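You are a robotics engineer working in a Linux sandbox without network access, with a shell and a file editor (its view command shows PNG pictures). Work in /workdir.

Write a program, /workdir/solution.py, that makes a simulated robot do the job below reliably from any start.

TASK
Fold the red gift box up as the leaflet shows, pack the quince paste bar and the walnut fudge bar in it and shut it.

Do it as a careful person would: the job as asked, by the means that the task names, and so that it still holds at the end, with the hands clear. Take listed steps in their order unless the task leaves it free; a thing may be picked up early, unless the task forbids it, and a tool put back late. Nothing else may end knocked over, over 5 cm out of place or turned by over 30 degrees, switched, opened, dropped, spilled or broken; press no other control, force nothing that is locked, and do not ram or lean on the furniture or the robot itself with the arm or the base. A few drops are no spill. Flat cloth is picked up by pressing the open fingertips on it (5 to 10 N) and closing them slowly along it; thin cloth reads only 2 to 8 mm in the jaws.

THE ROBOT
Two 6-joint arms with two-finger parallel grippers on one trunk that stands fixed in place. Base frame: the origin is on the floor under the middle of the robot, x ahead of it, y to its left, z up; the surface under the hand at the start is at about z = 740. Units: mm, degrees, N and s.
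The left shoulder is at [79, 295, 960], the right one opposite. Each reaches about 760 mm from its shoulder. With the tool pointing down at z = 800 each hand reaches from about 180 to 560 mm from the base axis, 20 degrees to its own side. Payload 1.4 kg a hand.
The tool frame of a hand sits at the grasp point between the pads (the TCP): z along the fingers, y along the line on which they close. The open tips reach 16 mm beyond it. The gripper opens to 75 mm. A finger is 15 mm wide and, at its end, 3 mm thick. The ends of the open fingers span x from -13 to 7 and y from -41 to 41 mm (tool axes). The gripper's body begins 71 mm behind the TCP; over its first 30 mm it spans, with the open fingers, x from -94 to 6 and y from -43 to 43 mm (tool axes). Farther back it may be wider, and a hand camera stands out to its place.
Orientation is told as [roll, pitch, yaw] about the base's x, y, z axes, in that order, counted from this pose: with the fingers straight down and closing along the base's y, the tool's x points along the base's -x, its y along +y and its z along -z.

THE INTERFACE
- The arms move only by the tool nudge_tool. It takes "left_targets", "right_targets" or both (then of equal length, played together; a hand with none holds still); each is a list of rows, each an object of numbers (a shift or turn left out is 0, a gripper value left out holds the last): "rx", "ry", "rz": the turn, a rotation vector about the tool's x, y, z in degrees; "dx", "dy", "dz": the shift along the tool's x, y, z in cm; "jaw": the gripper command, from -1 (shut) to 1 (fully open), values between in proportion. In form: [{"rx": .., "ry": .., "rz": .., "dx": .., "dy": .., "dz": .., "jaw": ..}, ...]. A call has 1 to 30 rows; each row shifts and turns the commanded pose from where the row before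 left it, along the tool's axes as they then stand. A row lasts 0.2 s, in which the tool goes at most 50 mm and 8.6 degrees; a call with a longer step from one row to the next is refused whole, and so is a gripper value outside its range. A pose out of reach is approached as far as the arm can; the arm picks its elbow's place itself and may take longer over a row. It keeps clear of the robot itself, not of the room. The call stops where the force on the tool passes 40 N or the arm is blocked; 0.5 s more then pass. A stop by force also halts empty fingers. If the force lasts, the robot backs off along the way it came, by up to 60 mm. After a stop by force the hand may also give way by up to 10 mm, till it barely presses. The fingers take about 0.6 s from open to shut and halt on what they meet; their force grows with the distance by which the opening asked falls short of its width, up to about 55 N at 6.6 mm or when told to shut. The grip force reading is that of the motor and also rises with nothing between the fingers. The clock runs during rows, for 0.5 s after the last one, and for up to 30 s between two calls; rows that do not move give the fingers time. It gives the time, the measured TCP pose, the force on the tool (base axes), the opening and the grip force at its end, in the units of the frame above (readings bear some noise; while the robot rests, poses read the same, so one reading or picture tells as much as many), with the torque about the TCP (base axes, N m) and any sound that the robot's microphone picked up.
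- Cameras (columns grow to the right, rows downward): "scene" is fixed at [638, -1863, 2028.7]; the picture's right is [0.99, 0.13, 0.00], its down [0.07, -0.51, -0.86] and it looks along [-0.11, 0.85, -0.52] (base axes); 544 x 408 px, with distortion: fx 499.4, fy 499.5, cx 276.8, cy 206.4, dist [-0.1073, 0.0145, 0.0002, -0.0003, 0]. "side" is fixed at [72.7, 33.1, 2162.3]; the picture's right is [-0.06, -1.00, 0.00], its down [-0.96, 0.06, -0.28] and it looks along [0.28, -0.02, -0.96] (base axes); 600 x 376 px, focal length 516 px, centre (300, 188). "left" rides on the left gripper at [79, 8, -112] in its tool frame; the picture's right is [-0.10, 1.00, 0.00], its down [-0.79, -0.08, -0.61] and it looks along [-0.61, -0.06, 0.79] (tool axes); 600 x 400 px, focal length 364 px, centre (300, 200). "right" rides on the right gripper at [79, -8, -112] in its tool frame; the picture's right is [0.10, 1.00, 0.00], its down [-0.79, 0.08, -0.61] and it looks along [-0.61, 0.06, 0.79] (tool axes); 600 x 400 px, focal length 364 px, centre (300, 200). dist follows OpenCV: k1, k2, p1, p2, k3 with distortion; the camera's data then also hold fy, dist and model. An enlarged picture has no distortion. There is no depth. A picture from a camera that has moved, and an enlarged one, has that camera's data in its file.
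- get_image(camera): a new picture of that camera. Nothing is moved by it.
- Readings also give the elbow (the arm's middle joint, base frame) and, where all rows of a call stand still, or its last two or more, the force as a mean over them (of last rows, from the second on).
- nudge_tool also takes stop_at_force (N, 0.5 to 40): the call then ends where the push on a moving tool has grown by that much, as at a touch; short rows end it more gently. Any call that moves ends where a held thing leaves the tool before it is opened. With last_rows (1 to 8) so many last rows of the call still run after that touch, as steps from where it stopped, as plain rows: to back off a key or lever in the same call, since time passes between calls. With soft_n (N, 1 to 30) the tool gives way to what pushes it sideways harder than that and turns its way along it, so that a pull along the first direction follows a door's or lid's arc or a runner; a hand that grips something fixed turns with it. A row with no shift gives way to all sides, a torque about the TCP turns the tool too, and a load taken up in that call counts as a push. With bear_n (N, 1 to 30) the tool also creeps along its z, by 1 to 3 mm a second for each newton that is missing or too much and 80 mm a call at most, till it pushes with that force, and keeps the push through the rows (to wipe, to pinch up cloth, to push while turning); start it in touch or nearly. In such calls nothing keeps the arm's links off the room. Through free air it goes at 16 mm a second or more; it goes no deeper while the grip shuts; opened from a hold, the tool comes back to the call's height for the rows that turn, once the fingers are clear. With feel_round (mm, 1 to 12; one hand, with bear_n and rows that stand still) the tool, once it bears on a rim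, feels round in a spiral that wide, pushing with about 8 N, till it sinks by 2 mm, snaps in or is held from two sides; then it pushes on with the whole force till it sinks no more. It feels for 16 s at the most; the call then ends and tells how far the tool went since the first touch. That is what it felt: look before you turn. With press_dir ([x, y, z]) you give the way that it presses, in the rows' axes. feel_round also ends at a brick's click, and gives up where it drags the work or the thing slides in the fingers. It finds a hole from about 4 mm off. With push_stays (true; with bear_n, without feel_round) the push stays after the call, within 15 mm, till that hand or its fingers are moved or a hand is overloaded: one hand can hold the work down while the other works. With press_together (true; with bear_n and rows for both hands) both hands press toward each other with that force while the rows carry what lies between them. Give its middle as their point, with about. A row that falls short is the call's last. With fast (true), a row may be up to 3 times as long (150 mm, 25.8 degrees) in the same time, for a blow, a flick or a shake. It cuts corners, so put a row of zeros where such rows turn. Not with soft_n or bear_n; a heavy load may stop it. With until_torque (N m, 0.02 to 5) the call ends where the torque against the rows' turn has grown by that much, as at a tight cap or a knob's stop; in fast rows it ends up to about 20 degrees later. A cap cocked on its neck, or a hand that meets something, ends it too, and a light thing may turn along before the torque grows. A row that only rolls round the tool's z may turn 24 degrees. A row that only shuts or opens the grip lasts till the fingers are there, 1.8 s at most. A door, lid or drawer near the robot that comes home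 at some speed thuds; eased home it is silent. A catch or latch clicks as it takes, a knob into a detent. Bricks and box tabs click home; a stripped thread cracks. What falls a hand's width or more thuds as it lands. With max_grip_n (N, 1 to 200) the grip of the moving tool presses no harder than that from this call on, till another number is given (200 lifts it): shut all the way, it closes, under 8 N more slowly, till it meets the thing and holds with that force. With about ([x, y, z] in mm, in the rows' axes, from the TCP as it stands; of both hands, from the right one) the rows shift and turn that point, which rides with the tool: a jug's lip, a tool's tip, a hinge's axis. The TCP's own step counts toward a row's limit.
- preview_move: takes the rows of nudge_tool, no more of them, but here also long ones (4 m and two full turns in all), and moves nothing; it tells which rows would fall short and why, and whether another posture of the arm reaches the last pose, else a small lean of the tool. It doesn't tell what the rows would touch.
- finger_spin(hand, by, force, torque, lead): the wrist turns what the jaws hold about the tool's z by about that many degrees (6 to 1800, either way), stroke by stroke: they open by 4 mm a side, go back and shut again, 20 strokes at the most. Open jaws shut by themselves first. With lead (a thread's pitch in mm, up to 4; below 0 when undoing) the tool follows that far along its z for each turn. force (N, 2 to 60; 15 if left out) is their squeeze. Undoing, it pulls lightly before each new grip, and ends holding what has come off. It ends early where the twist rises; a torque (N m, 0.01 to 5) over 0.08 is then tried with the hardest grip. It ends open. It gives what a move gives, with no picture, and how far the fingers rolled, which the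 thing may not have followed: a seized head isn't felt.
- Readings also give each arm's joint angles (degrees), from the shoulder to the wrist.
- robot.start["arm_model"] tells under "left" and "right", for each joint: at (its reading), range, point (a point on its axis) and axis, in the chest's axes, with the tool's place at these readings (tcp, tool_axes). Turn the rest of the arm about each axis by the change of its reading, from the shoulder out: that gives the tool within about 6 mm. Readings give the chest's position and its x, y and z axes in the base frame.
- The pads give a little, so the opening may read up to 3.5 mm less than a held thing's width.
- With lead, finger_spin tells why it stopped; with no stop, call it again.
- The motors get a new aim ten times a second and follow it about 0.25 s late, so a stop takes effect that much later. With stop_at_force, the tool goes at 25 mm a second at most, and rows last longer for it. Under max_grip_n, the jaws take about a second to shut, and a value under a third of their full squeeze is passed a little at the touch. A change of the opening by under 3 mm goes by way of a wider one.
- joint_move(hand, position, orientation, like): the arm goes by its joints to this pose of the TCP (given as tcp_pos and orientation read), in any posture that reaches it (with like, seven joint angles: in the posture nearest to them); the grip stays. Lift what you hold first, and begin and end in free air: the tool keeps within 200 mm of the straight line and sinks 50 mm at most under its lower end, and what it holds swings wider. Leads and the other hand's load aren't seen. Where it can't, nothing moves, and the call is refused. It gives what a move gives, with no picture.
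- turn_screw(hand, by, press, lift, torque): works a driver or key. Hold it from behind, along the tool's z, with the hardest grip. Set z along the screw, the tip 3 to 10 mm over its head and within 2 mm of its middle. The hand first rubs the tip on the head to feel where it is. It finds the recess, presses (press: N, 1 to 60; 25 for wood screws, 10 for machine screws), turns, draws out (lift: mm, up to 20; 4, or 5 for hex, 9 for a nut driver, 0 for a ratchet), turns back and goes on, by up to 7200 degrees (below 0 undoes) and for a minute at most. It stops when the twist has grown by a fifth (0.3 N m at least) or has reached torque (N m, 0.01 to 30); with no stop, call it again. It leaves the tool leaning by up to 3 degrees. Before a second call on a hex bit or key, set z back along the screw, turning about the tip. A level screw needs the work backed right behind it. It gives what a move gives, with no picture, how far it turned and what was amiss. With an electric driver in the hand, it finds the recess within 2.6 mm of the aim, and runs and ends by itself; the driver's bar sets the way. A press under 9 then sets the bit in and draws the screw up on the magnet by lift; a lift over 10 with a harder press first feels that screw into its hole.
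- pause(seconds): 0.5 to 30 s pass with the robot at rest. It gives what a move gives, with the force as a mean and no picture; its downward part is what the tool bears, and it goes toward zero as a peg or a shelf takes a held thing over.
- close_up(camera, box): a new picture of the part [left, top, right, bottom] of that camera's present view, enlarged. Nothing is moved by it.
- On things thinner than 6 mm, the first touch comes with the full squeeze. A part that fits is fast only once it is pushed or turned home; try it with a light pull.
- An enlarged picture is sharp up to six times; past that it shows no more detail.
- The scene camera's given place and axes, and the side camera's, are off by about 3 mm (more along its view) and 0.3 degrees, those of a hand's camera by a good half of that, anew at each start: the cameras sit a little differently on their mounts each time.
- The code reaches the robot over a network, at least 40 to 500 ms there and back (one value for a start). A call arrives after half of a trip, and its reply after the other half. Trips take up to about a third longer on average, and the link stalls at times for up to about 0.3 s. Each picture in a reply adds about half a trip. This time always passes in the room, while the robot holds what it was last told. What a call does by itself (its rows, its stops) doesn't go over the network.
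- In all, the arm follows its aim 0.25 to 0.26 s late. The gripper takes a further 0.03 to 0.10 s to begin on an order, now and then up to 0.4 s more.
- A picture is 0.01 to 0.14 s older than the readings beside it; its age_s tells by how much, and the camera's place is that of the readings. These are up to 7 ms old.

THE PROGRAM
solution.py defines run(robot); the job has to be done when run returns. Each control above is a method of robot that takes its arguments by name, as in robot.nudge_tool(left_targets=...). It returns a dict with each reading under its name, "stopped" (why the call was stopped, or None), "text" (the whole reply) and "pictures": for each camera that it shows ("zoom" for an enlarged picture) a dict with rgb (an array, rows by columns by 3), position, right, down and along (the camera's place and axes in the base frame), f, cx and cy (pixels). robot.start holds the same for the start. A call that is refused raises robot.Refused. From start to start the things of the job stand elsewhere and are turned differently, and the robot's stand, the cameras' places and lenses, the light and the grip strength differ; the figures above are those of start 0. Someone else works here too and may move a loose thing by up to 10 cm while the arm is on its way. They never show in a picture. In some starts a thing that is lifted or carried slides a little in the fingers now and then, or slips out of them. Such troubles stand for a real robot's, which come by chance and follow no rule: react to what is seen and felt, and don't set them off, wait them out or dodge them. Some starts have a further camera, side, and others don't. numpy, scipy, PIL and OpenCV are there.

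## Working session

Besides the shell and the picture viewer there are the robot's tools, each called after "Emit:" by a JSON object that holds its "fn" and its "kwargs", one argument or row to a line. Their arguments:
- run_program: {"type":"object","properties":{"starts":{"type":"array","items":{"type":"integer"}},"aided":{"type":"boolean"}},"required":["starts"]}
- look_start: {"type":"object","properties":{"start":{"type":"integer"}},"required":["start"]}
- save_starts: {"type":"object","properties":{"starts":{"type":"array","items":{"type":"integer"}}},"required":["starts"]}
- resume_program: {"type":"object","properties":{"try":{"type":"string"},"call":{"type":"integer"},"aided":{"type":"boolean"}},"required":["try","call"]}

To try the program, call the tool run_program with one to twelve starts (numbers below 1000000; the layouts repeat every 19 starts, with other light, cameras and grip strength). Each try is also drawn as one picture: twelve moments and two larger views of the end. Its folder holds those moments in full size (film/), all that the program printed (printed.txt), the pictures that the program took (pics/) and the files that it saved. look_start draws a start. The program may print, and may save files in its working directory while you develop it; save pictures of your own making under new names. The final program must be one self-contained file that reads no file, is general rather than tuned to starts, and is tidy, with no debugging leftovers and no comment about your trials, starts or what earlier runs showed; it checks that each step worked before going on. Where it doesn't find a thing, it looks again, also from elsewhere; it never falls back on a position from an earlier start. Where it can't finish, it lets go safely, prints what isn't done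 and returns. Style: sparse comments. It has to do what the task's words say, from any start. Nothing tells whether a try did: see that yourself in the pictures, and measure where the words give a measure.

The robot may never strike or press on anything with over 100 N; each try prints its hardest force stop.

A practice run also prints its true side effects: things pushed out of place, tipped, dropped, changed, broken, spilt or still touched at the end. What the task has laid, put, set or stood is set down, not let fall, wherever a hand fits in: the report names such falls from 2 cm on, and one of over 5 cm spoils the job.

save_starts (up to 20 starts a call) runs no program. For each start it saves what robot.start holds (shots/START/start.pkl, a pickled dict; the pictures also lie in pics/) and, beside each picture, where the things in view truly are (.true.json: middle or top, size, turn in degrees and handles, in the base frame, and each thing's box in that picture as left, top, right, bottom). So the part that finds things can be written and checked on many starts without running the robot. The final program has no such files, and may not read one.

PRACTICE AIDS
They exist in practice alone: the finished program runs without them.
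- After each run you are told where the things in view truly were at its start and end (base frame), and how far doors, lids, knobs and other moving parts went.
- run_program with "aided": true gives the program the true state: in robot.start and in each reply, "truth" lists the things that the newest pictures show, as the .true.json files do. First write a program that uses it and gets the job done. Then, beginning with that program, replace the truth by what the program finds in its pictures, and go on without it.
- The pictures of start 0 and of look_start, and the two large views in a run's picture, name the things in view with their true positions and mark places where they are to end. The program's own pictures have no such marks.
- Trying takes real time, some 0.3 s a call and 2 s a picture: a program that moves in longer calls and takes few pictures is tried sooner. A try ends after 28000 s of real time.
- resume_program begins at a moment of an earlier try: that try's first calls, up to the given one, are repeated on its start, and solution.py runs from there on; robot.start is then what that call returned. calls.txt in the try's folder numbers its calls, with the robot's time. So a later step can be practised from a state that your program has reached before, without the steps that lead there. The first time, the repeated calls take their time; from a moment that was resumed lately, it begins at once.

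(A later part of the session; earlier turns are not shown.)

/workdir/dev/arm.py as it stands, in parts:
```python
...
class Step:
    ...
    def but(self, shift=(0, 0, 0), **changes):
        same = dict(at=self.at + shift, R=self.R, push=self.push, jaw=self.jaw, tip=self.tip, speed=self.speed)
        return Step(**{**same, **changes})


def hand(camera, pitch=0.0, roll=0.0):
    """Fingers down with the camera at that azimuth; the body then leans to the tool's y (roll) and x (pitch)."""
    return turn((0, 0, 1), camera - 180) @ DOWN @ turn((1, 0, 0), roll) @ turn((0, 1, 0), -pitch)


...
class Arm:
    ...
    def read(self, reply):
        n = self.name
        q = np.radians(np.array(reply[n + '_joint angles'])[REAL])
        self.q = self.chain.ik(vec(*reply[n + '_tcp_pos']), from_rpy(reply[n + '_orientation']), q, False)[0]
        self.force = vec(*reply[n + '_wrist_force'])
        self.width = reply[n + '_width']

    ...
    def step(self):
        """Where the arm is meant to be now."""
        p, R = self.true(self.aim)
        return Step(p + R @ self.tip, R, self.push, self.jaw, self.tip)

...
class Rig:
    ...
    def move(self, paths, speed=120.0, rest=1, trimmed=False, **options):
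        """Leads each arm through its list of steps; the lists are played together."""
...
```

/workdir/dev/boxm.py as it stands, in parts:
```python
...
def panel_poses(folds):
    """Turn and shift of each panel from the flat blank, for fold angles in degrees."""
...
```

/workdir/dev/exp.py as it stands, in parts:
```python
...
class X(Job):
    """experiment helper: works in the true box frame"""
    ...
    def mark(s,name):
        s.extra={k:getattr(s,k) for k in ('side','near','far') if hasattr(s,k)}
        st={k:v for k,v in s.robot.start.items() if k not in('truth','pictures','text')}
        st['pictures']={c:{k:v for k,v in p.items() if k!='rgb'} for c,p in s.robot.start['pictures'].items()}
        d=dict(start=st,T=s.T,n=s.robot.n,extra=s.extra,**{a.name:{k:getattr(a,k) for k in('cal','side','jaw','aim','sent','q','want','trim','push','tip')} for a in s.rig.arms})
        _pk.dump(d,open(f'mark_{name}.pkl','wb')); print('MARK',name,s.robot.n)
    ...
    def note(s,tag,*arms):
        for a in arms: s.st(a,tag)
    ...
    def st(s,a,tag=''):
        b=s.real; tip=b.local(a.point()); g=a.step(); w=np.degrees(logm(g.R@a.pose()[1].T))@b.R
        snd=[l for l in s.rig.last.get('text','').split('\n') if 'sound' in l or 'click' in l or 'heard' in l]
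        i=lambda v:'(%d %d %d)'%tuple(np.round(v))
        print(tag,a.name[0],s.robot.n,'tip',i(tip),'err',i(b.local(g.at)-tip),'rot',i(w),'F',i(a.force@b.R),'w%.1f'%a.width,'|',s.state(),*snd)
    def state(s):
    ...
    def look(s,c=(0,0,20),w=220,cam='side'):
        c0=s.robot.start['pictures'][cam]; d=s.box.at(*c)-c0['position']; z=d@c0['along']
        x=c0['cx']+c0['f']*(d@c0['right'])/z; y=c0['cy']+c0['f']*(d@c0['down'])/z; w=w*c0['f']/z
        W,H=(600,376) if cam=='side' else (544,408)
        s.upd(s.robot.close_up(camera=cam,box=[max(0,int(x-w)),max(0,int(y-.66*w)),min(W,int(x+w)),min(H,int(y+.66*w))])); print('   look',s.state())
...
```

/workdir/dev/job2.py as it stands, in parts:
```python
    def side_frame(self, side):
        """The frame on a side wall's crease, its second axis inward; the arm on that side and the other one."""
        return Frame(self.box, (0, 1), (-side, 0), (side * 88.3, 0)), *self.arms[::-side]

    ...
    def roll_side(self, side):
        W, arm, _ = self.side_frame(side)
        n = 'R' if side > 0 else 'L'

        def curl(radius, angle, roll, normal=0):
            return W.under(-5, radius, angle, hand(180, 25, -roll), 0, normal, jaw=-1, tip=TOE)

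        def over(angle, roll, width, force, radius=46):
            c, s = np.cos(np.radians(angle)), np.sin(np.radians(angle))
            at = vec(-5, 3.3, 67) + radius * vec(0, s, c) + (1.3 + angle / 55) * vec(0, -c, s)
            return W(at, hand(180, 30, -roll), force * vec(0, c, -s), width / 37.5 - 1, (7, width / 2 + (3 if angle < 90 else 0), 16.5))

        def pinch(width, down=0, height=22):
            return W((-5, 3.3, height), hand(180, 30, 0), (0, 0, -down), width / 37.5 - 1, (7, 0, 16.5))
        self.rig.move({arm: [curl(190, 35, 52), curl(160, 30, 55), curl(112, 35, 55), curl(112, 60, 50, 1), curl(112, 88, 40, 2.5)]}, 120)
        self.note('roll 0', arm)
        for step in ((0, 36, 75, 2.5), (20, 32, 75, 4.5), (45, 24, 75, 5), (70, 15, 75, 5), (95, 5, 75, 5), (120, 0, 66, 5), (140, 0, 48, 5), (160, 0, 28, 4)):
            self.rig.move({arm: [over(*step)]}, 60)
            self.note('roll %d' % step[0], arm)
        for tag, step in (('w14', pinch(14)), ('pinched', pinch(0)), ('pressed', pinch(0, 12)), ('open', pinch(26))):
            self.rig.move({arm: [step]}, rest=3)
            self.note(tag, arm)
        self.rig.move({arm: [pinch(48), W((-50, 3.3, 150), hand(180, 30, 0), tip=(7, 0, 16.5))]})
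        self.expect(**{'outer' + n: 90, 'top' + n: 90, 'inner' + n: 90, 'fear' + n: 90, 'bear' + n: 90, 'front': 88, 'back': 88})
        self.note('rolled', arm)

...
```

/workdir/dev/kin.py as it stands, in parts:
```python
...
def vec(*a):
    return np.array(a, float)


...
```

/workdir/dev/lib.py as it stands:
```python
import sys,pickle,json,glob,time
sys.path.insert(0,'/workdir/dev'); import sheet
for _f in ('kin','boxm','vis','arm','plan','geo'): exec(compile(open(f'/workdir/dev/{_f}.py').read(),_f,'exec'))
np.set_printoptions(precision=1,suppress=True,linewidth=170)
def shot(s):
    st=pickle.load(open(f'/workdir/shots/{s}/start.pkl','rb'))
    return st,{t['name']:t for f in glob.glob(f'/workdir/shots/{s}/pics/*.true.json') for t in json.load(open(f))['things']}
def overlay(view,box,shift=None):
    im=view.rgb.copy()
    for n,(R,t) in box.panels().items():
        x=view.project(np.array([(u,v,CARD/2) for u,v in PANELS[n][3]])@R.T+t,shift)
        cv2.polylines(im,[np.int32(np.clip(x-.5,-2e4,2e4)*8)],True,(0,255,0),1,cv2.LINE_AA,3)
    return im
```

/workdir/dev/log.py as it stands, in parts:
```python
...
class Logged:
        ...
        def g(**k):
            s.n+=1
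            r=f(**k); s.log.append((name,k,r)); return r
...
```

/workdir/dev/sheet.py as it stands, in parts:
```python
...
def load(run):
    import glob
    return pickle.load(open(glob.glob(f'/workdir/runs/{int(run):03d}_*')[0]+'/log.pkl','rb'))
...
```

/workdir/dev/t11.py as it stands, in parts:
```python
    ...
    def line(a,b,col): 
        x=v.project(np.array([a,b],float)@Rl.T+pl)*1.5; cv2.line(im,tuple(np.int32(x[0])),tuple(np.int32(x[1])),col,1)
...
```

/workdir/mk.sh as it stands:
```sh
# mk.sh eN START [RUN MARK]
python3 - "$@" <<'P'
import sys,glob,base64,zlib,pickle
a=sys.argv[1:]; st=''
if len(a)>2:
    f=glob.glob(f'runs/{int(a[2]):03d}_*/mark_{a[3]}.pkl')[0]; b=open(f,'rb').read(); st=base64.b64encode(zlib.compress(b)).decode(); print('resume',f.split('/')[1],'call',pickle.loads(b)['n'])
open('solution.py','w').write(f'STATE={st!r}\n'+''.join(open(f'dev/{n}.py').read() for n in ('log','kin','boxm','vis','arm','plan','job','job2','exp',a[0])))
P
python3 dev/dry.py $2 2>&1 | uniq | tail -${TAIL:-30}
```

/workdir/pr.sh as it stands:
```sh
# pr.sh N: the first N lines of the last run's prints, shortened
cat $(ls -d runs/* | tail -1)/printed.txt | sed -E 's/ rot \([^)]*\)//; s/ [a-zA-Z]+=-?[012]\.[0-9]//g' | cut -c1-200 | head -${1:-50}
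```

```bash
cd /workdir; sh pr.sh 24
```

```text
pin r 79 tip (30 -7 -5) err (4 5 4) F (2 -5 25) w0.0 | fearL=-42 bearL=-17 front=90 back=73 fearR=-42 lid=-7 bearR=-17 box 421,-3,741 -91 0
   look fearL=-42 bearL=-17 front=90 back=73 fearR=-42 lid=-7 bearR=-17 box 421,-3,741 -91 0
bearL l 81 tip (-56 35 26) err (-1 -2 -2) F (-2 -3 2) w0.1 | fearL=-42 bearL=140 front=90 back=70 fearR=-42 lid=-7 bearR=-17 box 422,-3,741 -91 0
bearL l 82 tip (-56 36 26) err (-2 -3 -2) F (-2 -3 3) w0.1 | fearL=-42 bearL=140 front=90 back=70 fearR=-42 lid=-7 bearR=-16 box 422,-3,741 -91 0
bearL off l 83 tip (-178 27 76) err (2 3 3) F (1 -2 -2) w0.1 | fearL=-42 bearL=82 front=90 back=71 fearR=-42 bearR=-16 box 422,-3,741 -91 0
fearL l 84 tip (-49 -42 24) err (-8 15 -1) F (-1 5 -3) w0.1 | fearL=167 bearL=82 front=81 back=71 fearR=-42 lid=-7 bearR=-16 box 422,-3,741 -91 0
fearL l 85 tip (-49 -42 24) err (-8 15 0) F (0 4 -1) w0.1 | fearL=168 bearL=82 front=81 back=71 fearR=-42 lid=-7 bearR=-16 box 422,-3,741 -91 0
fearL off l 86 tip (-176 -29 79) err (0 4 0) F (1 -1 -1) w0.1 | fearL=99 bearL=82 front=81 back=71 fearR=-42 lid=-7 bearR=-16 box 422,-3,741 -91 0
MARK earsL 86
back up l 87 tip (-114 57 112) err (2 -4 2) F (-2 5 -2) w0.1 | fearL=99 bearL=82 front=81 wingL=9 back=93 fearR=-42 lid=-4 bearR=-16 box 422,-3,741 -91 0
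front up l 88 tip (-61 -58 57) err (-1 8 -2) F (-1 -6 3) w0.1 | fearL=98 bearL=82 front=93 back=86 fearR=-42 lid=-6 bearR=-16 box 422,-3,741 -91 0
squared l 89 tip (-159 -29 172) err (1 -2 -2) F (1 0 -2) w0.1 | fearL=98 bearL=82 front=92 back=86 fearR=-42 lid=-6 bearR=-16 box 423,-3,741 -91 0
MARK square 89
scoop up l 91 tip (-208 -6 46) err (-6 0 -1) F (-5 1 -1) w75.1 | innerL=13 topL=14 fearL=98 outerL=8 bearL=82 front=92 back=86 fearR=-42 bearR=-16 box 423,-3,741 -91 0
scoop l 92 tip (-231 -7 30) err (-1 1 2) F (2 4 -1) w75.1 | fearL=98 bearL=82 front=92 back=86 fearR=-42 lid=-6 bearR=-16 box 423,-3,741 -91 0
catch l 93 tip (-217 -11 10) err (-2 5 -1) F (-3 4 -1) w75.1 | fearL=98 bearL=82 front=92 back=86 fearR=-42 lid=-6 bearR=-16 box 423,-3,741 -91 0
deep l 94 tip (-201 -9 6) err (-2 3 0) F (-3 1 2) w75.1 | topL=3 fearL=98 outerL=5 bearL=82 front=92 back=86 fearR=-42 lid=-6 bearR=-16 box 423,-3,741 -91 0
side 45 l 95 tip (-163 -9 84) err (-5 3 -3) F (-1 0 -3) w75.1 | innerL=7 topL=8 fearL=98 outerL=42 bearL=82 front=92 back=86 fearR=-42 bearR=-16 box 423,-3,741 -91 0
side 90 l 96 tip (-83 -10 117) err (-6 4 -2) F (-1 0 -2) w30.2 | innerL=6 topL=6 fearL=98 outerL=87 bearL=89 front=92 back=83 fearR=-42 lid=-6 bearR=-16 box 423,-3,741 -91 0
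side off l 97 tip (-218 -7 154) err (2 1 0) F (-1 -1 -1) w30.2 | fearL=98 outerL=45 bearL=82 front=92 back=83 fearR=-42 lid=-6 bearR=-16 box 423,-2,741 -91 0
MARK outer 97
roll 0 l 98 tip (-86 -11 114) err (-6 5 -1) F (-1 -1 -2) w0.0 | topL=3 fearL=98 outerL=88 bearL=89 front=92 back=82 fearR=-42 bearR=-16 box 423,-2,741 -91 0
roll 0 l 99 tip (-78 -11 115) err (-7 5 -2) F (0 3 -1) w75.1 | innerL=5 topL=6 fearL=98 outerL=90 bearL=90 front=92 back=82 fearR=-42 bearR=-16 box 423,-2,741 -91 0
roll 20 l 100 tip (-65 -11 109) err (-3 5 1) F (-3 -1 -2) w74.9 | innerL=12 topL=14 fearL=98 outerL=91 bearL=92 front=92 back=82 fearR=-42 bearR=-16 box 423,-2,741 -91 0
```

```bash
cd /workdir
cat > dev/e22.py <<'E'
def go(robot):
    x=X(robot); W,arm,other=x.side_frame(-1); s=other.step()
    for p in (38,41):
        x.rig.move({other:[s.but(R=W((0,0,0),hand(180,p,12)).R),s]},60); x.note('open front',other)
        if x.T['front']<89: break
    x.mark('open'); x.roll_side(-1); x.mark('rollL'); x.look(w=200)
E
sh mk.sh e22 17 53 outer
```

```text
resume 053_start17 call 97
sim time 26.699999999999964
```

Emit:
{"fn": "resume_program", "kwargs": {
  "try": "053_start17",
  "call": 97,
  "aided": true
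}}

```text
start 17: the program ran to its end; ended at 296 s after 16 calls; force stops 0; side effects: gift box is still touched; picture: runs/054_start17/film.png
truly, at the start (base frame, mm): red gift box middle [458.0, -45.0, 741.0], turned -49.0 degrees; quince paste bar middle [435.0, 341.0, 749.0], turned -130.0 degrees; red gift box inside top [461.0, -43.0, 743.0], turned -49.0 degrees; walnut fudge bar middle [392.0, -300.0, 749.0], turned -36.0 degrees; red gift box left inner wall middle [333.0, 101.0, 741.0], turned to 0.0 degrees (shut 90.0, open 0.0); red gift box left wall top middle [356.0, 74.0, 741.0], turned to 0.0 degrees (shut 90.0, open 0.0); red gift box left front ear middle [322.0, -18.0, 741.0], turned to -0.0 degrees (shut 90.0, open 0.0); red gift box left outer wall middle [379.0, 47.0, 741.0], turned to -0.0 degrees (shut 90.0, open 0.0); red gift box left back ear middle [452.0, 93.0, 741.0], turned to 0.0 degrees (shut 90.0, open 0.0); red gift box front wall middle [392.0, -101.0, 741.0], turned to 0.0 degrees (shut 90.0, open 0.0); red gift box left lid wing middle [522.0, 143.0, 741.0], turned to 0.0 degrees (shut 90.0, open 0.0); red gift box back wall middle [524.0, 11.0, 741.0], turned to -0.0 degrees (shut 90.0, open 0.0); red gift box right front ear middle [464.0, -183.0, 741.0], turned to -0.0 degrees (shut 90.0, open 0.0); red gift box lid middle [588.0, 66.0, 741.0], turned to -0.0 degrees (shut 90.0, open 0.0); red gift box right outer wall middle [536.0, -137.0, 741.0], turned to -0.0 degrees (shut 90.0, open 0.0)
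truly, at the end (base frame, mm): red gift box middle [425.0, -1.0, 741.0], turned -91.0 degrees; quince paste bar middle [435.0, 341.0, 749.0], turned -130.0 degrees; red gift box inside top [429.0, -1.0, 743.0], turned -91.0 degrees; walnut fudge bar middle [392.0, -300.0, 749.0], turned -36.0 degrees; red gift box front wall middle [368.0, 0.0, 774.0], turned to 86.1 degrees (shut 90.0, open 0.0); red gift box back wall middle [482.0, -2.0, 774.0], turned to 83.3 degrees (shut 90.0, open 0.0); red gift box right outer wall middle [422.0, -122.0, 742.0], turned to 0.2 degrees (shut 90.0, open 0.0); red gift box right front ear middle [350.0, -102.0, 771.0], turned to -42.1 degrees (shut 90.0, open 0.0); red gift box right back ear middle [486.0, -110.0, 772.0], turned to -16.2 degrees (shut 90.0, open 0.0); red gift box left inner wall middle [427.0, 96.0, 809.0], turned to 62.0 degrees (shut 90.0, open 0.0); red gift box left front ear middle [394.0, 85.0, 774.0], turned to 89.3 degrees (shut 90.0, open 0.0); red gift box right wall top middle [421.0, -158.0, 742.0], turned to 0.1 degrees (shut 90.0, open 0.0); red gift box left back ear middle [461.0, 86.0, 775.0], turned to 82.4 degrees (shut 90.0, open 0.0); red gift box lid middle [497.0, -3.0, 857.0], turned to -5.7 degrees (shut 90.0, open 0.0); red gift box left lid wing middle [499.0, 98.0, 857.0], turned to 1.4 degrees (shut 90.0, open 0.0); red gift box right lid wing middle [495.0, -104.0, 857.0], turned to 0.0 degrees (shut 90.0, open 0.0)
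truly, parts that move: red gift box left inner wall turns from 90 (shut) to 0 (open) degrees: 0 at the start, 0 to 110.6 on the way, 62 at the end; red gift box left wall top turns from 90 (shut) to 0 (open) degrees: 0 at the start, -0.2 to 88.9 on the way, 47.9 at the end; red gift box left front ear turns from 90 (shut) to 0 (open) degrees: -0 at the start, -42.2 to 167.7 on the way, 89.3 at the end; red gift box left outer wall turns from 90 (shut) to 0 (open) degrees: -0 at the start, -0 to 90.7 on the way, 89.4 at the end; red gift box left back ear turns from 90 (shut) to 0 (open) degrees: 0 at the start, -16.7 to 141.5 on the way, 82.4 at the end; red gift box front wall turns from 90 (shut) to 0 (open) degrees: 0 at the start, 0 to 92.6 on the way, 86.1 at the end; red gift box left lid wing turns from 90 (shut) to 0 (open) degrees: 0 at the start, 0 to 8.7 on the way, 1.4 at the end; red gift box back wall turns from 90 (shut) to 0 (open) degrees: -0 at the start, -0 to 92.6 on the way, 83.3 at the end
rL=90 front=87 wingL=1.4 back=82 fearR=-42 bearR=-16 box 423,-2,741 -91 0
roll 20 l 101 tip (-67 -10 108) err (-4 5 2) rot (1 0 1) F (-3 0 -2) w75.1 | innerL=11 topL=14 fearL=98 outerL=91 bearL=92 front=87 wingL=1.4 back=82 fearR=-42 bearR=-16 box 423,-2,741 -91 0
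roll 45 l 102 tip (-52 -10 96) err (-2 5 5) rot (1 0 0) F (-3 -3 1) w74.8 | innerL=13 topL=36 fearL=98 outerL=91 bearL=92 front=87 wingL=1.4 back=82 fearR=-42 bearR=-16 box 423,-2,741 -91 0
roll 70 l 103 tip (-42 -10 78) err (-1 5 7) rot (1 0 0) F (-2 -4 2) w74.9 | innerL=13 topL=64 fearL=98 outerL=91 bearL=92 front=87 wingL=1.4 back=82 fearR=-42 bearR=-16 box 423,-2,741 -91 0
roll 95 l 104 tip (-45 -10 57) err (6 5 9) rot (1 -2 0) F (-4 -3 3) w74.9 | innerL=26 topL=80 fearL=98 outerL=90 bearL=90 front=87 wingL=1.4 back=82 fearR=-42 bearR=-16 box 423,-2,741 -91 0
roll 120 l 105 tip (-54 -8 37) err (11 3 10) rot (1 -2 0) F (-2 -3 2) w65.9 | innerL=55 topL=84 fearL=96 outerL=90 bearL=90 front=87 wingL=1.4 back=83 fearR=-42 bearR=-16 box 423,-2,741 -91 0
roll 140 l 106 tip (-66 -7 26) err (13 1 9) rot (0 -3 0) F (1 1 3) w47.6 | innerL=70 topL=89 fearL=90 outerL=89 bearL=90 front=87 wingL=1.4 back=83 fearR=-42 bearR=-16 box 424,-2,741 -91 0
roll 160 l 107 tip (-71 -5 23) err (5 -1 2) rot (-1 -2 0) F (2 -2 5) w28.3 | innerL=77 topL=88 fearL=89 outerL=89 bearL=89 front=87 wingL=1.4 back=83 fearR=-42 bearR=-16 box 424,-2,741 -91 0
w14 l 108 tip (-80 -4 24) err (-4 -2 -2) rot (-1 0 0) F (1 0 8) w15.9 | innerL=96 topL=74 fearL=92 outerL=90 bearL=91 front=87 wingL=1.4 back=83 fearR=-42 bearR=-16 box 424,-1,741 -91 0
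pinched l 109 tip (-84 -4 24) err (0 -2 -2) rot (0 0 0) F (1 1 8) w8.4 | innerL=111 topL=70 fearL=90 outerL=90 bearL=90 front=86 wingL=1.4 back=83 fearR=-42 bearR=-16 box 424,-1,741 -91 0
pressed l 110 tip (-84 -6 23) err (0 0 -1) rot (0 0 0) F (1 0 20) w8.4 | innerL=111 topL=69 fearL=90 outerL=90 bearL=90 front=86 wingL=1.4 back=83 fearR=-42 bearR=-16 box 424,-1,741 -91 0
open l 111 tip (-85 -18 5) err (1 11 17) rot (2 0 1) F (1 -1 -2) w26.2 | innerL=101 topL=72 fearL=89 outerL=89 bearL=89 front=86 back=83 fearR=-42 lid=-6 bearR=-16 box 425,-1,741 -91 0
rolled l 112 tip (-87 -55 151) err (3 3 -1) rot (0 0 0) F (-2 0 -3) w48.5 | innerL=62 topL=48 fearL=89 bearL=82 front=86 wingL=1.4 back=83 fearR=-42 lid=-6 bearR=-16 box 425,-1,741 -91 0
MARK rollL 112
   look innerL=62 topL=48 fearL=89 bearL=82 front=86 wingL=1.4 back=83 fearR=-42 lid=-6 bearR=-16 box 425,-1,741 -91 0
real time 50.3 calls 113
```

```bash
cd /workdir; sh pr.sh 7
```

```text
open front r 98 tip (30 -8 -4) err (5 4 4) F (3 -6 22) w0.0 | fearL=98 outerL=45 bearL=82 front=87 back=84 fearR=-42 lid=-6 bearR=-16 box 423,-2,741 -91 0
MARK open 98
roll 0 l 99 tip (-86 -11 114) err (-8 6 -1) F (0 0 -3) w0.0 | topL=3 fearL=98 outerL=88 bearL=89 front=87 back=82 fearR=-42 bearR=-16 box 423,-2,741 -91 0
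roll 0 l 100 tip (-79 -9 115) err (-7 4 -2) F (1 4 -2) w74.8 | innerL=5 topL=5 fearL=98 outerL=90 bearL=90 front=87 back=82 fearR=-42 bearR=-16 box 423,-2,741 -91 0
roll 20 l 101 tip (-67 -10 108) err (-4 5 2) F (-3 0 -2) w75.1 | innerL=11 topL=14 fearL=98 outerL=91 bearL=92 front=87 back=82 fearR=-42 bearR=-16 box 423,-2,741 -91 0
roll 45 l 102 tip (-52 -10 96) err (-2 5 5) F (-3 -3 1) w74.8 | innerL=13 topL=36 fearL=98 outerL=91 bearL=92 front=87 back=82 fearR=-42 bearR=-16 box 423,-2,741 -91 0
roll 70 l 103 tip (-42 -10 78) err (-1 5 7) F (-2 -4 2) w74.9 | innerL=13 topL=64 fearL=98 outerL=91 bearL=92 front=87 back=82 fearR=-42 bearR=-16 box 423,-2,741 -91 0
```

```bash
cd /workdir/dev; cat > t25.py <<'E'
from lib import *
log=pickle.load(open(glob.glob('/workdir/runs/%03d_*/log.pkl'%int(sys.argv[1]))[0],'rb'))
for n,(name,k,r) in enumerate(log):
    T={t['name'][13:]:t['now'] for t in r.get('truth',[]) if 'now' in t}
    if 'left inner wall' in T and 'left outer wall' in T and T['left inner wall']>50:
        o,t,i=(T['left '+k] for k in('outer wall','wall top','inner wall'))
        R,tt=panel_poses(dict(outerL=o,topL=t,innerL=i))['innerL']
        print(n,o,t,i,'tab',(R@vec(-226.7,28,1.3)+tt).round(2),'w',r.get('left_width'),r.get('left_grip_force'))
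print(log[-4][2]['text']); print(log[-4][2].keys())
print([t for t in log[-4][2]['truth'] if 'inner' in t['name']])
E
python3 t25.py 54; python3 - <<'P'
import numpy as np,cv2
r=np.load('/workdir/dev/rect.npy'); print(r.shape)
P
cat rect.py; ls ../pics
```

```text
8 90.1 84.3 54.7 tab [-38.   28.   16.6] w 65.9 0.3
9 88.9 88.9 69.7 tab [-57.4  28.    5. ] w 47.6 1.1
10 89.0 88.2 76.8 tab [-64.5  28.    2.6] w 28.3 0.9
11 90.4 74.1 96.1 tab [-70.6  28.    2.4] w 15.9 14.8
12 90.0 69.5 110.6 tab [-82.2  28.    2. ] w 8.4 49.6
13 90.0 69.4 110.6 tab [-82.1  28.    2. ] w 8.4 50.1
14 89.4 72.1 100.7 tab [-73.7  28.    2.4] w 26.2 0.7
time_s: 291.8
left_tcp_pos: [421.1, 84.5, 779.6]
left_orientation: [1.0, -29.2, -4.4]
left_wrist_force: [-0.5, -0.8, 19.9]
left_mean force: [-1.19, -0.34, 19.27]
left_wrist_torque: [0.15, 0.52, 0.12]
left_width: 8.4
left_grip_force: 50.1
left_joint angles: [34.1, 33.1, 0.0, 112.4, 9.0, 104.9, 26.6]
left_elbow: [197.7, 207.3, 1179.9]
right_tcp_pos: [410.1, -20.8, 767.9]
right_orientation: [19.4, -31.9, -9.7]
right_wrist_force: [-4.8, -2.3, 21.2]
right_mean force: [-4.76, -2.24, 20.68]
right_wrist_torque: [-0.09, 0.08, -0.07]
right_width: 0.0
right_grip_force: 36.4
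right_joint angles: [38.2, 34.7, 0.0, 119.0, -9.7, 98.4, 39.5]
right_elbow: [194.0, -194.3, 1179.2]
left joints allow a turn about the tool's z of: [50.0, -90.0]
chest position: [-0.7, -0.2, 959.9]
chest axes: [[1.0, 0.0, 0.0007], [0.0, 1.0, 0.0], [-0.0007, 0.0, 1.0]]
dict_keys(['stopped', 'text', 'time_s', 'left_tcp_pos', 'left_orientation', 'left_wrist_force', 'left_mean force', 'left_wrist_torque', 'left_width', 'left_grip_force', 'left_joint angles', 'left_elbow', 'right_tcp_pos', 'right_orientation', 'right_wrist_force', 'right_mean force', 'right_wrist_torque', 'right_width', 'right_grip_force', 'right_joint angles', 'right_elbow', "left joints allow a turn about the tool's z of", 'chest position', 'chest axes', 'truth', 'pictures'])
[{'name': 'red gift box left inner wall', 'centre': [426.0, 81.0, 777.0], 'handles': [[426.0, 81.0, 753.0]], 'moves': 'turns', 'axis': [1.0, -0.02, 0.0], 'pivot': [426.0, 81.0, 809.0], 'now': 110.6, 'shut_open': [90.0, 0.0]}]
(1380, 1560, 3)
import pickle,numpy as np,cv2
log=pickle.load(open('runs/003_start0/log.pkl','rb'))
pics=[r['pictures']['zoom'] for n,k,r in log if n=='close_up']
th=np.radians(162);c=np.array([435,115.]);U=np.array([np.cos(th),np.sin(th)]);V=np.array([-U[1],U[0]])
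S=3
us=np.arange(-260,260,1/S);vs=np.arange(310,-150,-1/S)
uu,vv=np.meshgrid(us,vs)
P=np.dstack([c[0]+uu*U[0]+vv*V[0],c[1]+uu*U[1]+vv*V[1],np.full_like(uu,743)])
out=np.zeros(uu.shape+(3,),np.uint8)
for p in pics:
    d=P-p['position'];z=d@p['along'];x=p['f']*(d@p['right'])/z+p['cx'];y=p['f']*(d@p['down'])/z+p['cy']
    m=(x>1)&(x<598)&(y>1)&(y<374)
    im=cv2.remap(p['rgb'],x.astype('f4')-.5,y.astype('f4')-.5,cv2.INTER_CUBIC);out[m]=im[m]
np.save('dev/rect.npy',out)
o=np.clip(out*1.7,0,255).astype('u1')
for u in range(-250,251,50):
    x=int((u+260)*S);cv2.line(o,(x,0),(x,12),(0,0,255),1);cv2.putText(o,str(u),(x-15,28),0,.5,(0,0,255))
for v in range(-100,301,50):
    y=int((310-v)*S);cv2.line(o,(0,y),(12,y),(0,0,255),1);cv2.putText(o,str(v),(15,y+5),0,.5,(0,0,255))
cv2.imwrite('pics/rect.png',o[...,::-1])
blank.png
g.png
leaf.png
rect.png
s.png
sides0.png
sides1.png
sides2.png
```

```bash
cd /workdir; python3 - <<'P'
import numpy as np,cv2
r=np.load('dev/rect.npy'); S=3
def crop(u0,u1,v0,v1,k=4):
    o=r[int((310-v1)*S):int((310-v0)*S),int((u0+260)*S):int((u1+260)*S)]
    o=cv2.resize(np.clip(o*1.7,0,255).astype('u1'),None,fx=k,fy=k,interpolation=cv2.INTER_CUBIC)
    for u in range(u0,u1,5):
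        x=(u-u0)*S*k; cv2.line(o,(x,0),(x,10),(0,0,255),1); cv2.putText(o,str(u),(x,24),0,.4,(0,0,255))
    for v in range(v0,v1,5):
        y=(v1-v)*S*k; cv2.line(o,(0,y),(10,y),(0,0,255),1); cv2.putText(o,str(v),(12,y),0,.4,(0,0,255))
    return o
cv2.imwrite('pics/g.png',np.hstack([crop(70,100,0,60),crop(-100,-70,0,60),crop(210,240,0,60),crop(-240,-210,0,60)])[...,::-1])
P
```

```text
(no output)
```

View /workdir/pics/g.png

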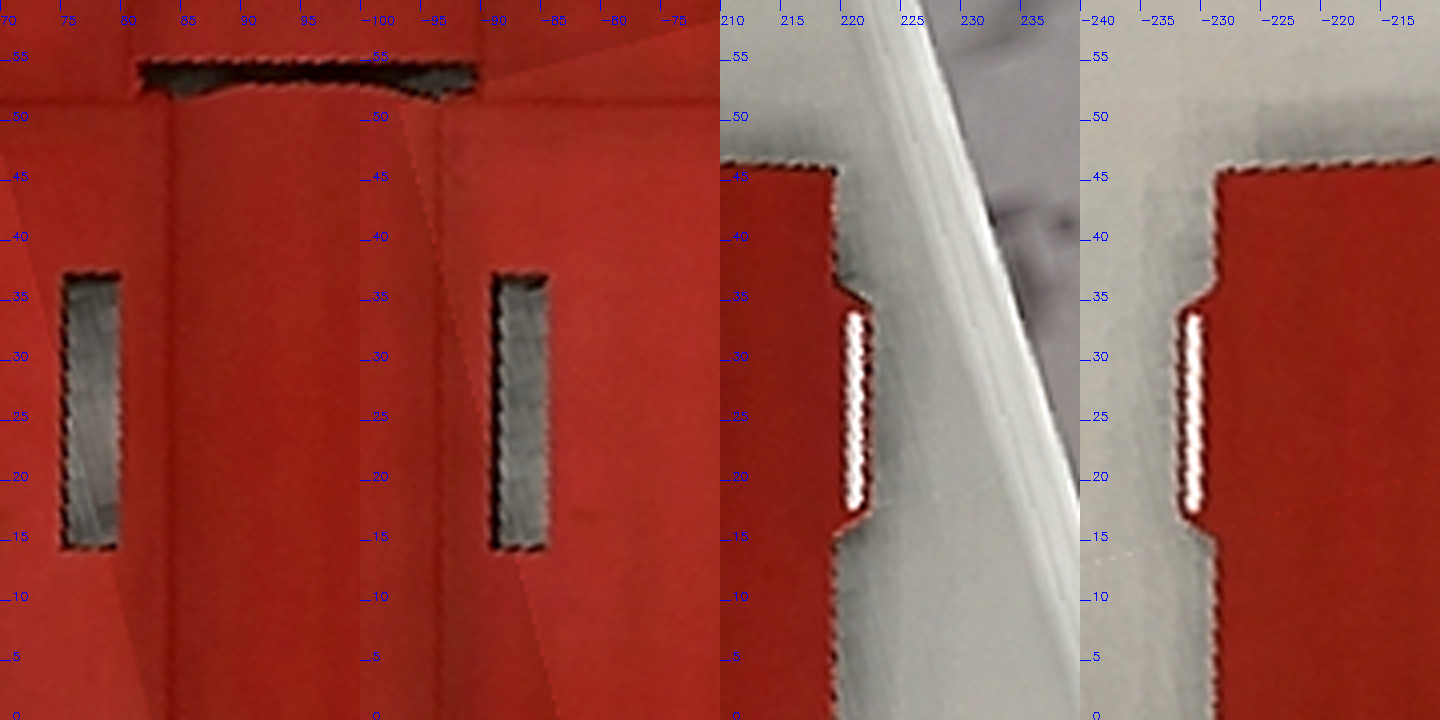

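```bash
cd /workdir; python3 - <<'P'
s=open('dev/job2.py').read()
a=s.index("        for tag, step in (('w14'"); b=s.index("        self.rig.move({arm: [pinch(48)")
new='''        for tag, step in (('w14', pinch(14)), ('pinched', pinch(0))):
            self.rig.move({arm: [step]}, rest=3)
            self.note(tag, arm)
        self.mark('pinched')
        for grip, down in ((20, 12), (10, 12), (6, 12), (3, 12)):
            self.rig.move({arm: [pinch(0, down)]}, rest=6, max_grip_n=grip)
            self.note('grip %d' % grip, arm)
        self.mark('eased')
        self.rig.move({arm: [pinch(0), pinch(26)]}, rest=3, max_grip_n=200)
        self.note('open', arm)
'''
open('dev/job2.py','w').write(s[:a]+new+s[b:])
s=open('dev/exp.py').read()
s=s.replace("'w%.1f'%a.width,","'w%.1f g%d'%(a.width,s.rig.last.get(a.name+'_grip_force',0)),")
open('dev/exp.py','w').write(s)
P
cat > dev/e22.py <<'E'
def go(robot):
    x=X(robot); x.roll_side(-1); x.mark('rollL'); x.look(w=200)
E
sh mk.sh e22 17 54 open
```

```text
resume 054_start17 call 98
sim time 30.39999999999995
```

Emit:
{"fn": "resume_program", "kwargs": {
  "try": "054_start17",
  "call": 98,
  "aided": true
}}

```text
start 17: the program ran to its end; ended at 308 s after 18 calls; force stops 0; side effects: gift box is still touched; picture: runs/055_start17/film.png
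truly, at the start (base frame, mm): red gift box middle [458.0, -45.0, 741.0], turned -49.0 degrees; quince paste bar middle [435.0, 341.0, 749.0], turned -130.0 degrees; red gift box inside top [461.0, -43.0, 743.0], turned -49.0 degrees; walnut fudge bar middle [392.0, -300.0, 749.0], turned -36.0 degrees; red gift box left inner wall middle [333.0, 101.0, 741.0], turned to 0.0 degrees (shut 90.0, open 0.0); red gift box left wall top middle [356.0, 74.0, 741.0], turned to 0.0 degrees (shut 90.0, open 0.0); red gift box left front ear middle [322.0, -18.0, 741.0], turned to -0.0 degrees (shut 90.0, open 0.0); red gift box left outer wall middle [379.0, 47.0, 741.0], turned to -0.0 degrees (shut 90.0, open 0.0); red gift box left back ear middle [452.0, 93.0, 741.0], turned to 0.0 degrees (shut 90.0, open 0.0); red gift box front wall middle [392.0, -101.0, 741.0], turned to 0.0 degrees (shut 90.0, open 0.0); red gift box left lid wing middle [522.0, 143.0, 741.0], turned to 0.0 degrees (shut 90.0, open 0.0); red gift box back wall middle [524.0, 11.0, 741.0], turned to -0.0 degrees (shut 90.0, open 0.0); red gift box right front ear middle [464.0, -183.0, 741.0], turned to -0.0 degrees (shut 90.0, open 0.0); red gift box lid middle [588.0, 66.0, 741.0], turned to -0.0 degrees (shut 90.0, open 0.0); red gift box right outer wall middle [536.0, -137.0, 741.0], turned to -0.0 degrees (shut 90.0, open 0.0)
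truly, at the end (base frame, mm): red gift box middle [425.0, -1.0, 741.0], turned -91.0 degrees; quince paste bar middle [435.0, 341.0, 749.0], turned -130.0 degrees; red gift box inside top [429.0, -1.0, 743.0], turned -91.0 degrees; walnut fudge bar middle [392.0, -300.0, 749.0], turned -36.0 degrees; red gift box front wall middle [369.0, 0.0, 774.0], turned to 85.9 degrees (shut 90.0, open 0.0); red gift box back wall middle [483.0, -3.0, 774.0], turned to 83.3 degrees (shut 90.0, open 0.0); red gift box right outer wall middle [422.0, -122.0, 742.0], turned to 0.2 degrees (shut 90.0, open 0.0); red gift box right front ear middle [350.0, -102.0, 771.0], turned to -42.1 degrees (shut 90.0, open 0.0); red gift box right back ear middle [486.0, -111.0, 772.0], turned to -16.2 degrees (shut 90.0, open 0.0); red gift box left inner wall middle [427.0, 96.0, 807.0], turned to 66.0 degrees (shut 90.0, open 0.0); red gift box left front ear middle [395.0, 85.0, 774.0], turned to 89.4 degrees (shut 90.0, open 0.0); red gift box right wall top middle [421.0, -158.0, 742.0], turned to 0.1 degrees (shut 90.0, open 0.0); red gift box left back ear middle [461.0, 86.0, 775.0], turned to 82.4 degrees (shut 90.0, open 0.0); red gift box lid middle [498.0, -3.0, 857.0], turned to -5.7 degrees (shut 90.0, open 0.0); red gift box left wall top middle [428.0, 127.0, 796.0], turned to 47.6 degrees (shut 90.0, open 0.0); red gift box left lid wing middle [500.0, 98.0, 857.0], turned to 1.4 degrees (shut 90.0, open 0.0)
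truly, parts that move: red gift box left inner wall turns from 90 (shut) to 0 (open) degrees: 0 at the start, 0 to 111.3 on the way, 66 at the end; red gift box left wall top turns from 90 (shut) to 0 (open) degrees: 0 at the start, 0 to 89.1 on the way, 47.6 at the end; red gift box left front ear turns from 90 (shut) to 0 (open) degrees: -0 at the start, -0 to 98.3 on the way, 89.4 at the end; red gift box left outer wall turns from 90 (shut) to 0 (open) degrees: -0 at the start, -0 to 90.7 on the way, 88.9 at the end; red gift box left back ear turns from 90 (shut) to 0 (open) degrees: 0 at the start, 0 to 92.5 on the way, 82.4 at the end; red gift box front wall turns from 90 (shut) to 0 (open) degrees: 0 at the start, 0 to 92.5 on the way, 85.9 at the end; red gift box left lid wing turns from 90 (shut) to 0 (open) degrees: 0 at the start, 0 to 1.4 on the way, 1.4 at the end; red gift box back wall turns from 90 (shut) to 0 (open) degrees: -0 at the start, -0 to 83.6 on the way, 83.3 at the end
l 104 tip (-44 -10 57) err (5 5 9) rot (1 -1 0) F (-3 -3 2) w74.8 g0 | innerL=25 topL=80 fearL=98 outerL=90 bearL=90 front=87 wingL=1.4 back=82 fearR=-42 bearR=-16 box 423,-2,741 -91 0
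roll 120 l 105 tip (-55 -8 36) err (11 3 11) rot (1 -2 0) F (-2 -2 2) w66.1 g0 | innerL=55 topL=85 fearL=96 outerL=90 bearL=90 front=87 wingL=1.4 back=83 fearR=-42 bearR=-16 box 423,-2,741 -91 0
roll 140 l 106 tip (-66 -7 25) err (14 1 9) rot (0 -3 0) F (1 0 4) w47.5 g0 | innerL=70 topL=89 fearL=89 outerL=89 bearL=90 front=87 wingL=1.4 back=83 fearR=-42 bearR=-16 box 424,-2,741 -91 0
roll 160 l 107 tip (-70 -6 23) err (5 0 2) rot (-1 -2 0) F (3 -1 5) w28.1 g1 | innerL=76 topL=88 fearL=89 outerL=89 bearL=89 front=87 wingL=1.4 back=83 fearR=-42 bearR=-16 box 424,-2,741 -91 0
w14 l 108 tip (-80 -5 24) err (-4 -1 -2) rot (-1 0 0) F (1 0 9) w15.8 g14 | innerL=97 topL=74 fearL=93 outerL=90 bearL=91 front=87 wingL=1.4 back=83 fearR=-42 bearR=-16 box 424,-1,741 -91 0
pinched l 109 tip (-84 -6 24) err (0 -1 -2) rot (0 0 0) F (0 0 6) w8.7 g25 | innerL=111 topL=69 fearL=90 outerL=90 bearL=90 front=86 wingL=1.4 back=83 fearR=-42 bearR=-16 box 425,-1,741 -91 0
MARK pinched 109
grip 20 l 110 tip (-83 -7 23) err (-1 0 -1) rot (0 0 0) F (-1 -4 17) w8.7 g25 | innerL=111 topL=69 fearL=90 outerL=90 bearL=90 front=86 wingL=1.4 back=83 fearR=-42 bearR=-16 box 425,-1,741 -91 0
grip 10 l 111 tip (-83 -7 23) err (-1 0 -1) rot (-1 0 0) F (0 -3 17) w8.7 g26 | innerL=111 topL=69 fearL=90 outerL=90 bearL=90 front=86 wingL=1.4 back=83 fearR=-42 bearR=-16 box 425,-1,741 -91 0
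grip 6 l 112 tip (-83 -6 23) err (-1 -1 -1) rot (-1 0 0) F (0 -2 17) w8.7 g26 | innerL=111 topL=69 fearL=90 outerL=90 bearL=90 front=86 wingL=1.4 back=83 fearR=-42 bearR=-16 box 425,-1,741 -91 0
grip 3 l 113 tip (-83 -6 23) err (-1 -1 -1) rot (-1 0 0) F (-1 -4 18) w8.7 g26 | innerL=111 topL=69 fearL=90 outerL=90 bearL=90 front=86 wingL=1.4 back=83 fearR=-42 bearR=-16 box 425,-1,741 -91 0
MARK eased 113
open l 114 tip (-82 -5 24) err (-2 -2 -2) rot (-1 1 1) F (0 -1 2) w25.8 g0 | innerL=98 topL=68 fearL=89 outerL=89 bearL=89 front=86 wingL=1.4 back=83 fearR=-42 bearR=-16 box 425,-1,741 -91 0
rolled l 115 tip (-87 -54 151) err (3 2 -1) rot (0 0 0) F (-1 0 -1) w47.7 g0 | innerL=66 topL=48 fearL=89 bearL=82 front=86 wingL=1.4 back=83 fearR=-42 lid=-6 bearR=-16 box 425,-1,741 -91 0
MARK rollL 115
   look innerL=66 topL=48 fearL=89 bearL=82 front=86 wingL=1.4 back=83 fearR=-42 lid=-6 bearR=-16 box 425,-1,741 -91 0
real time 69.3 calls 116
```

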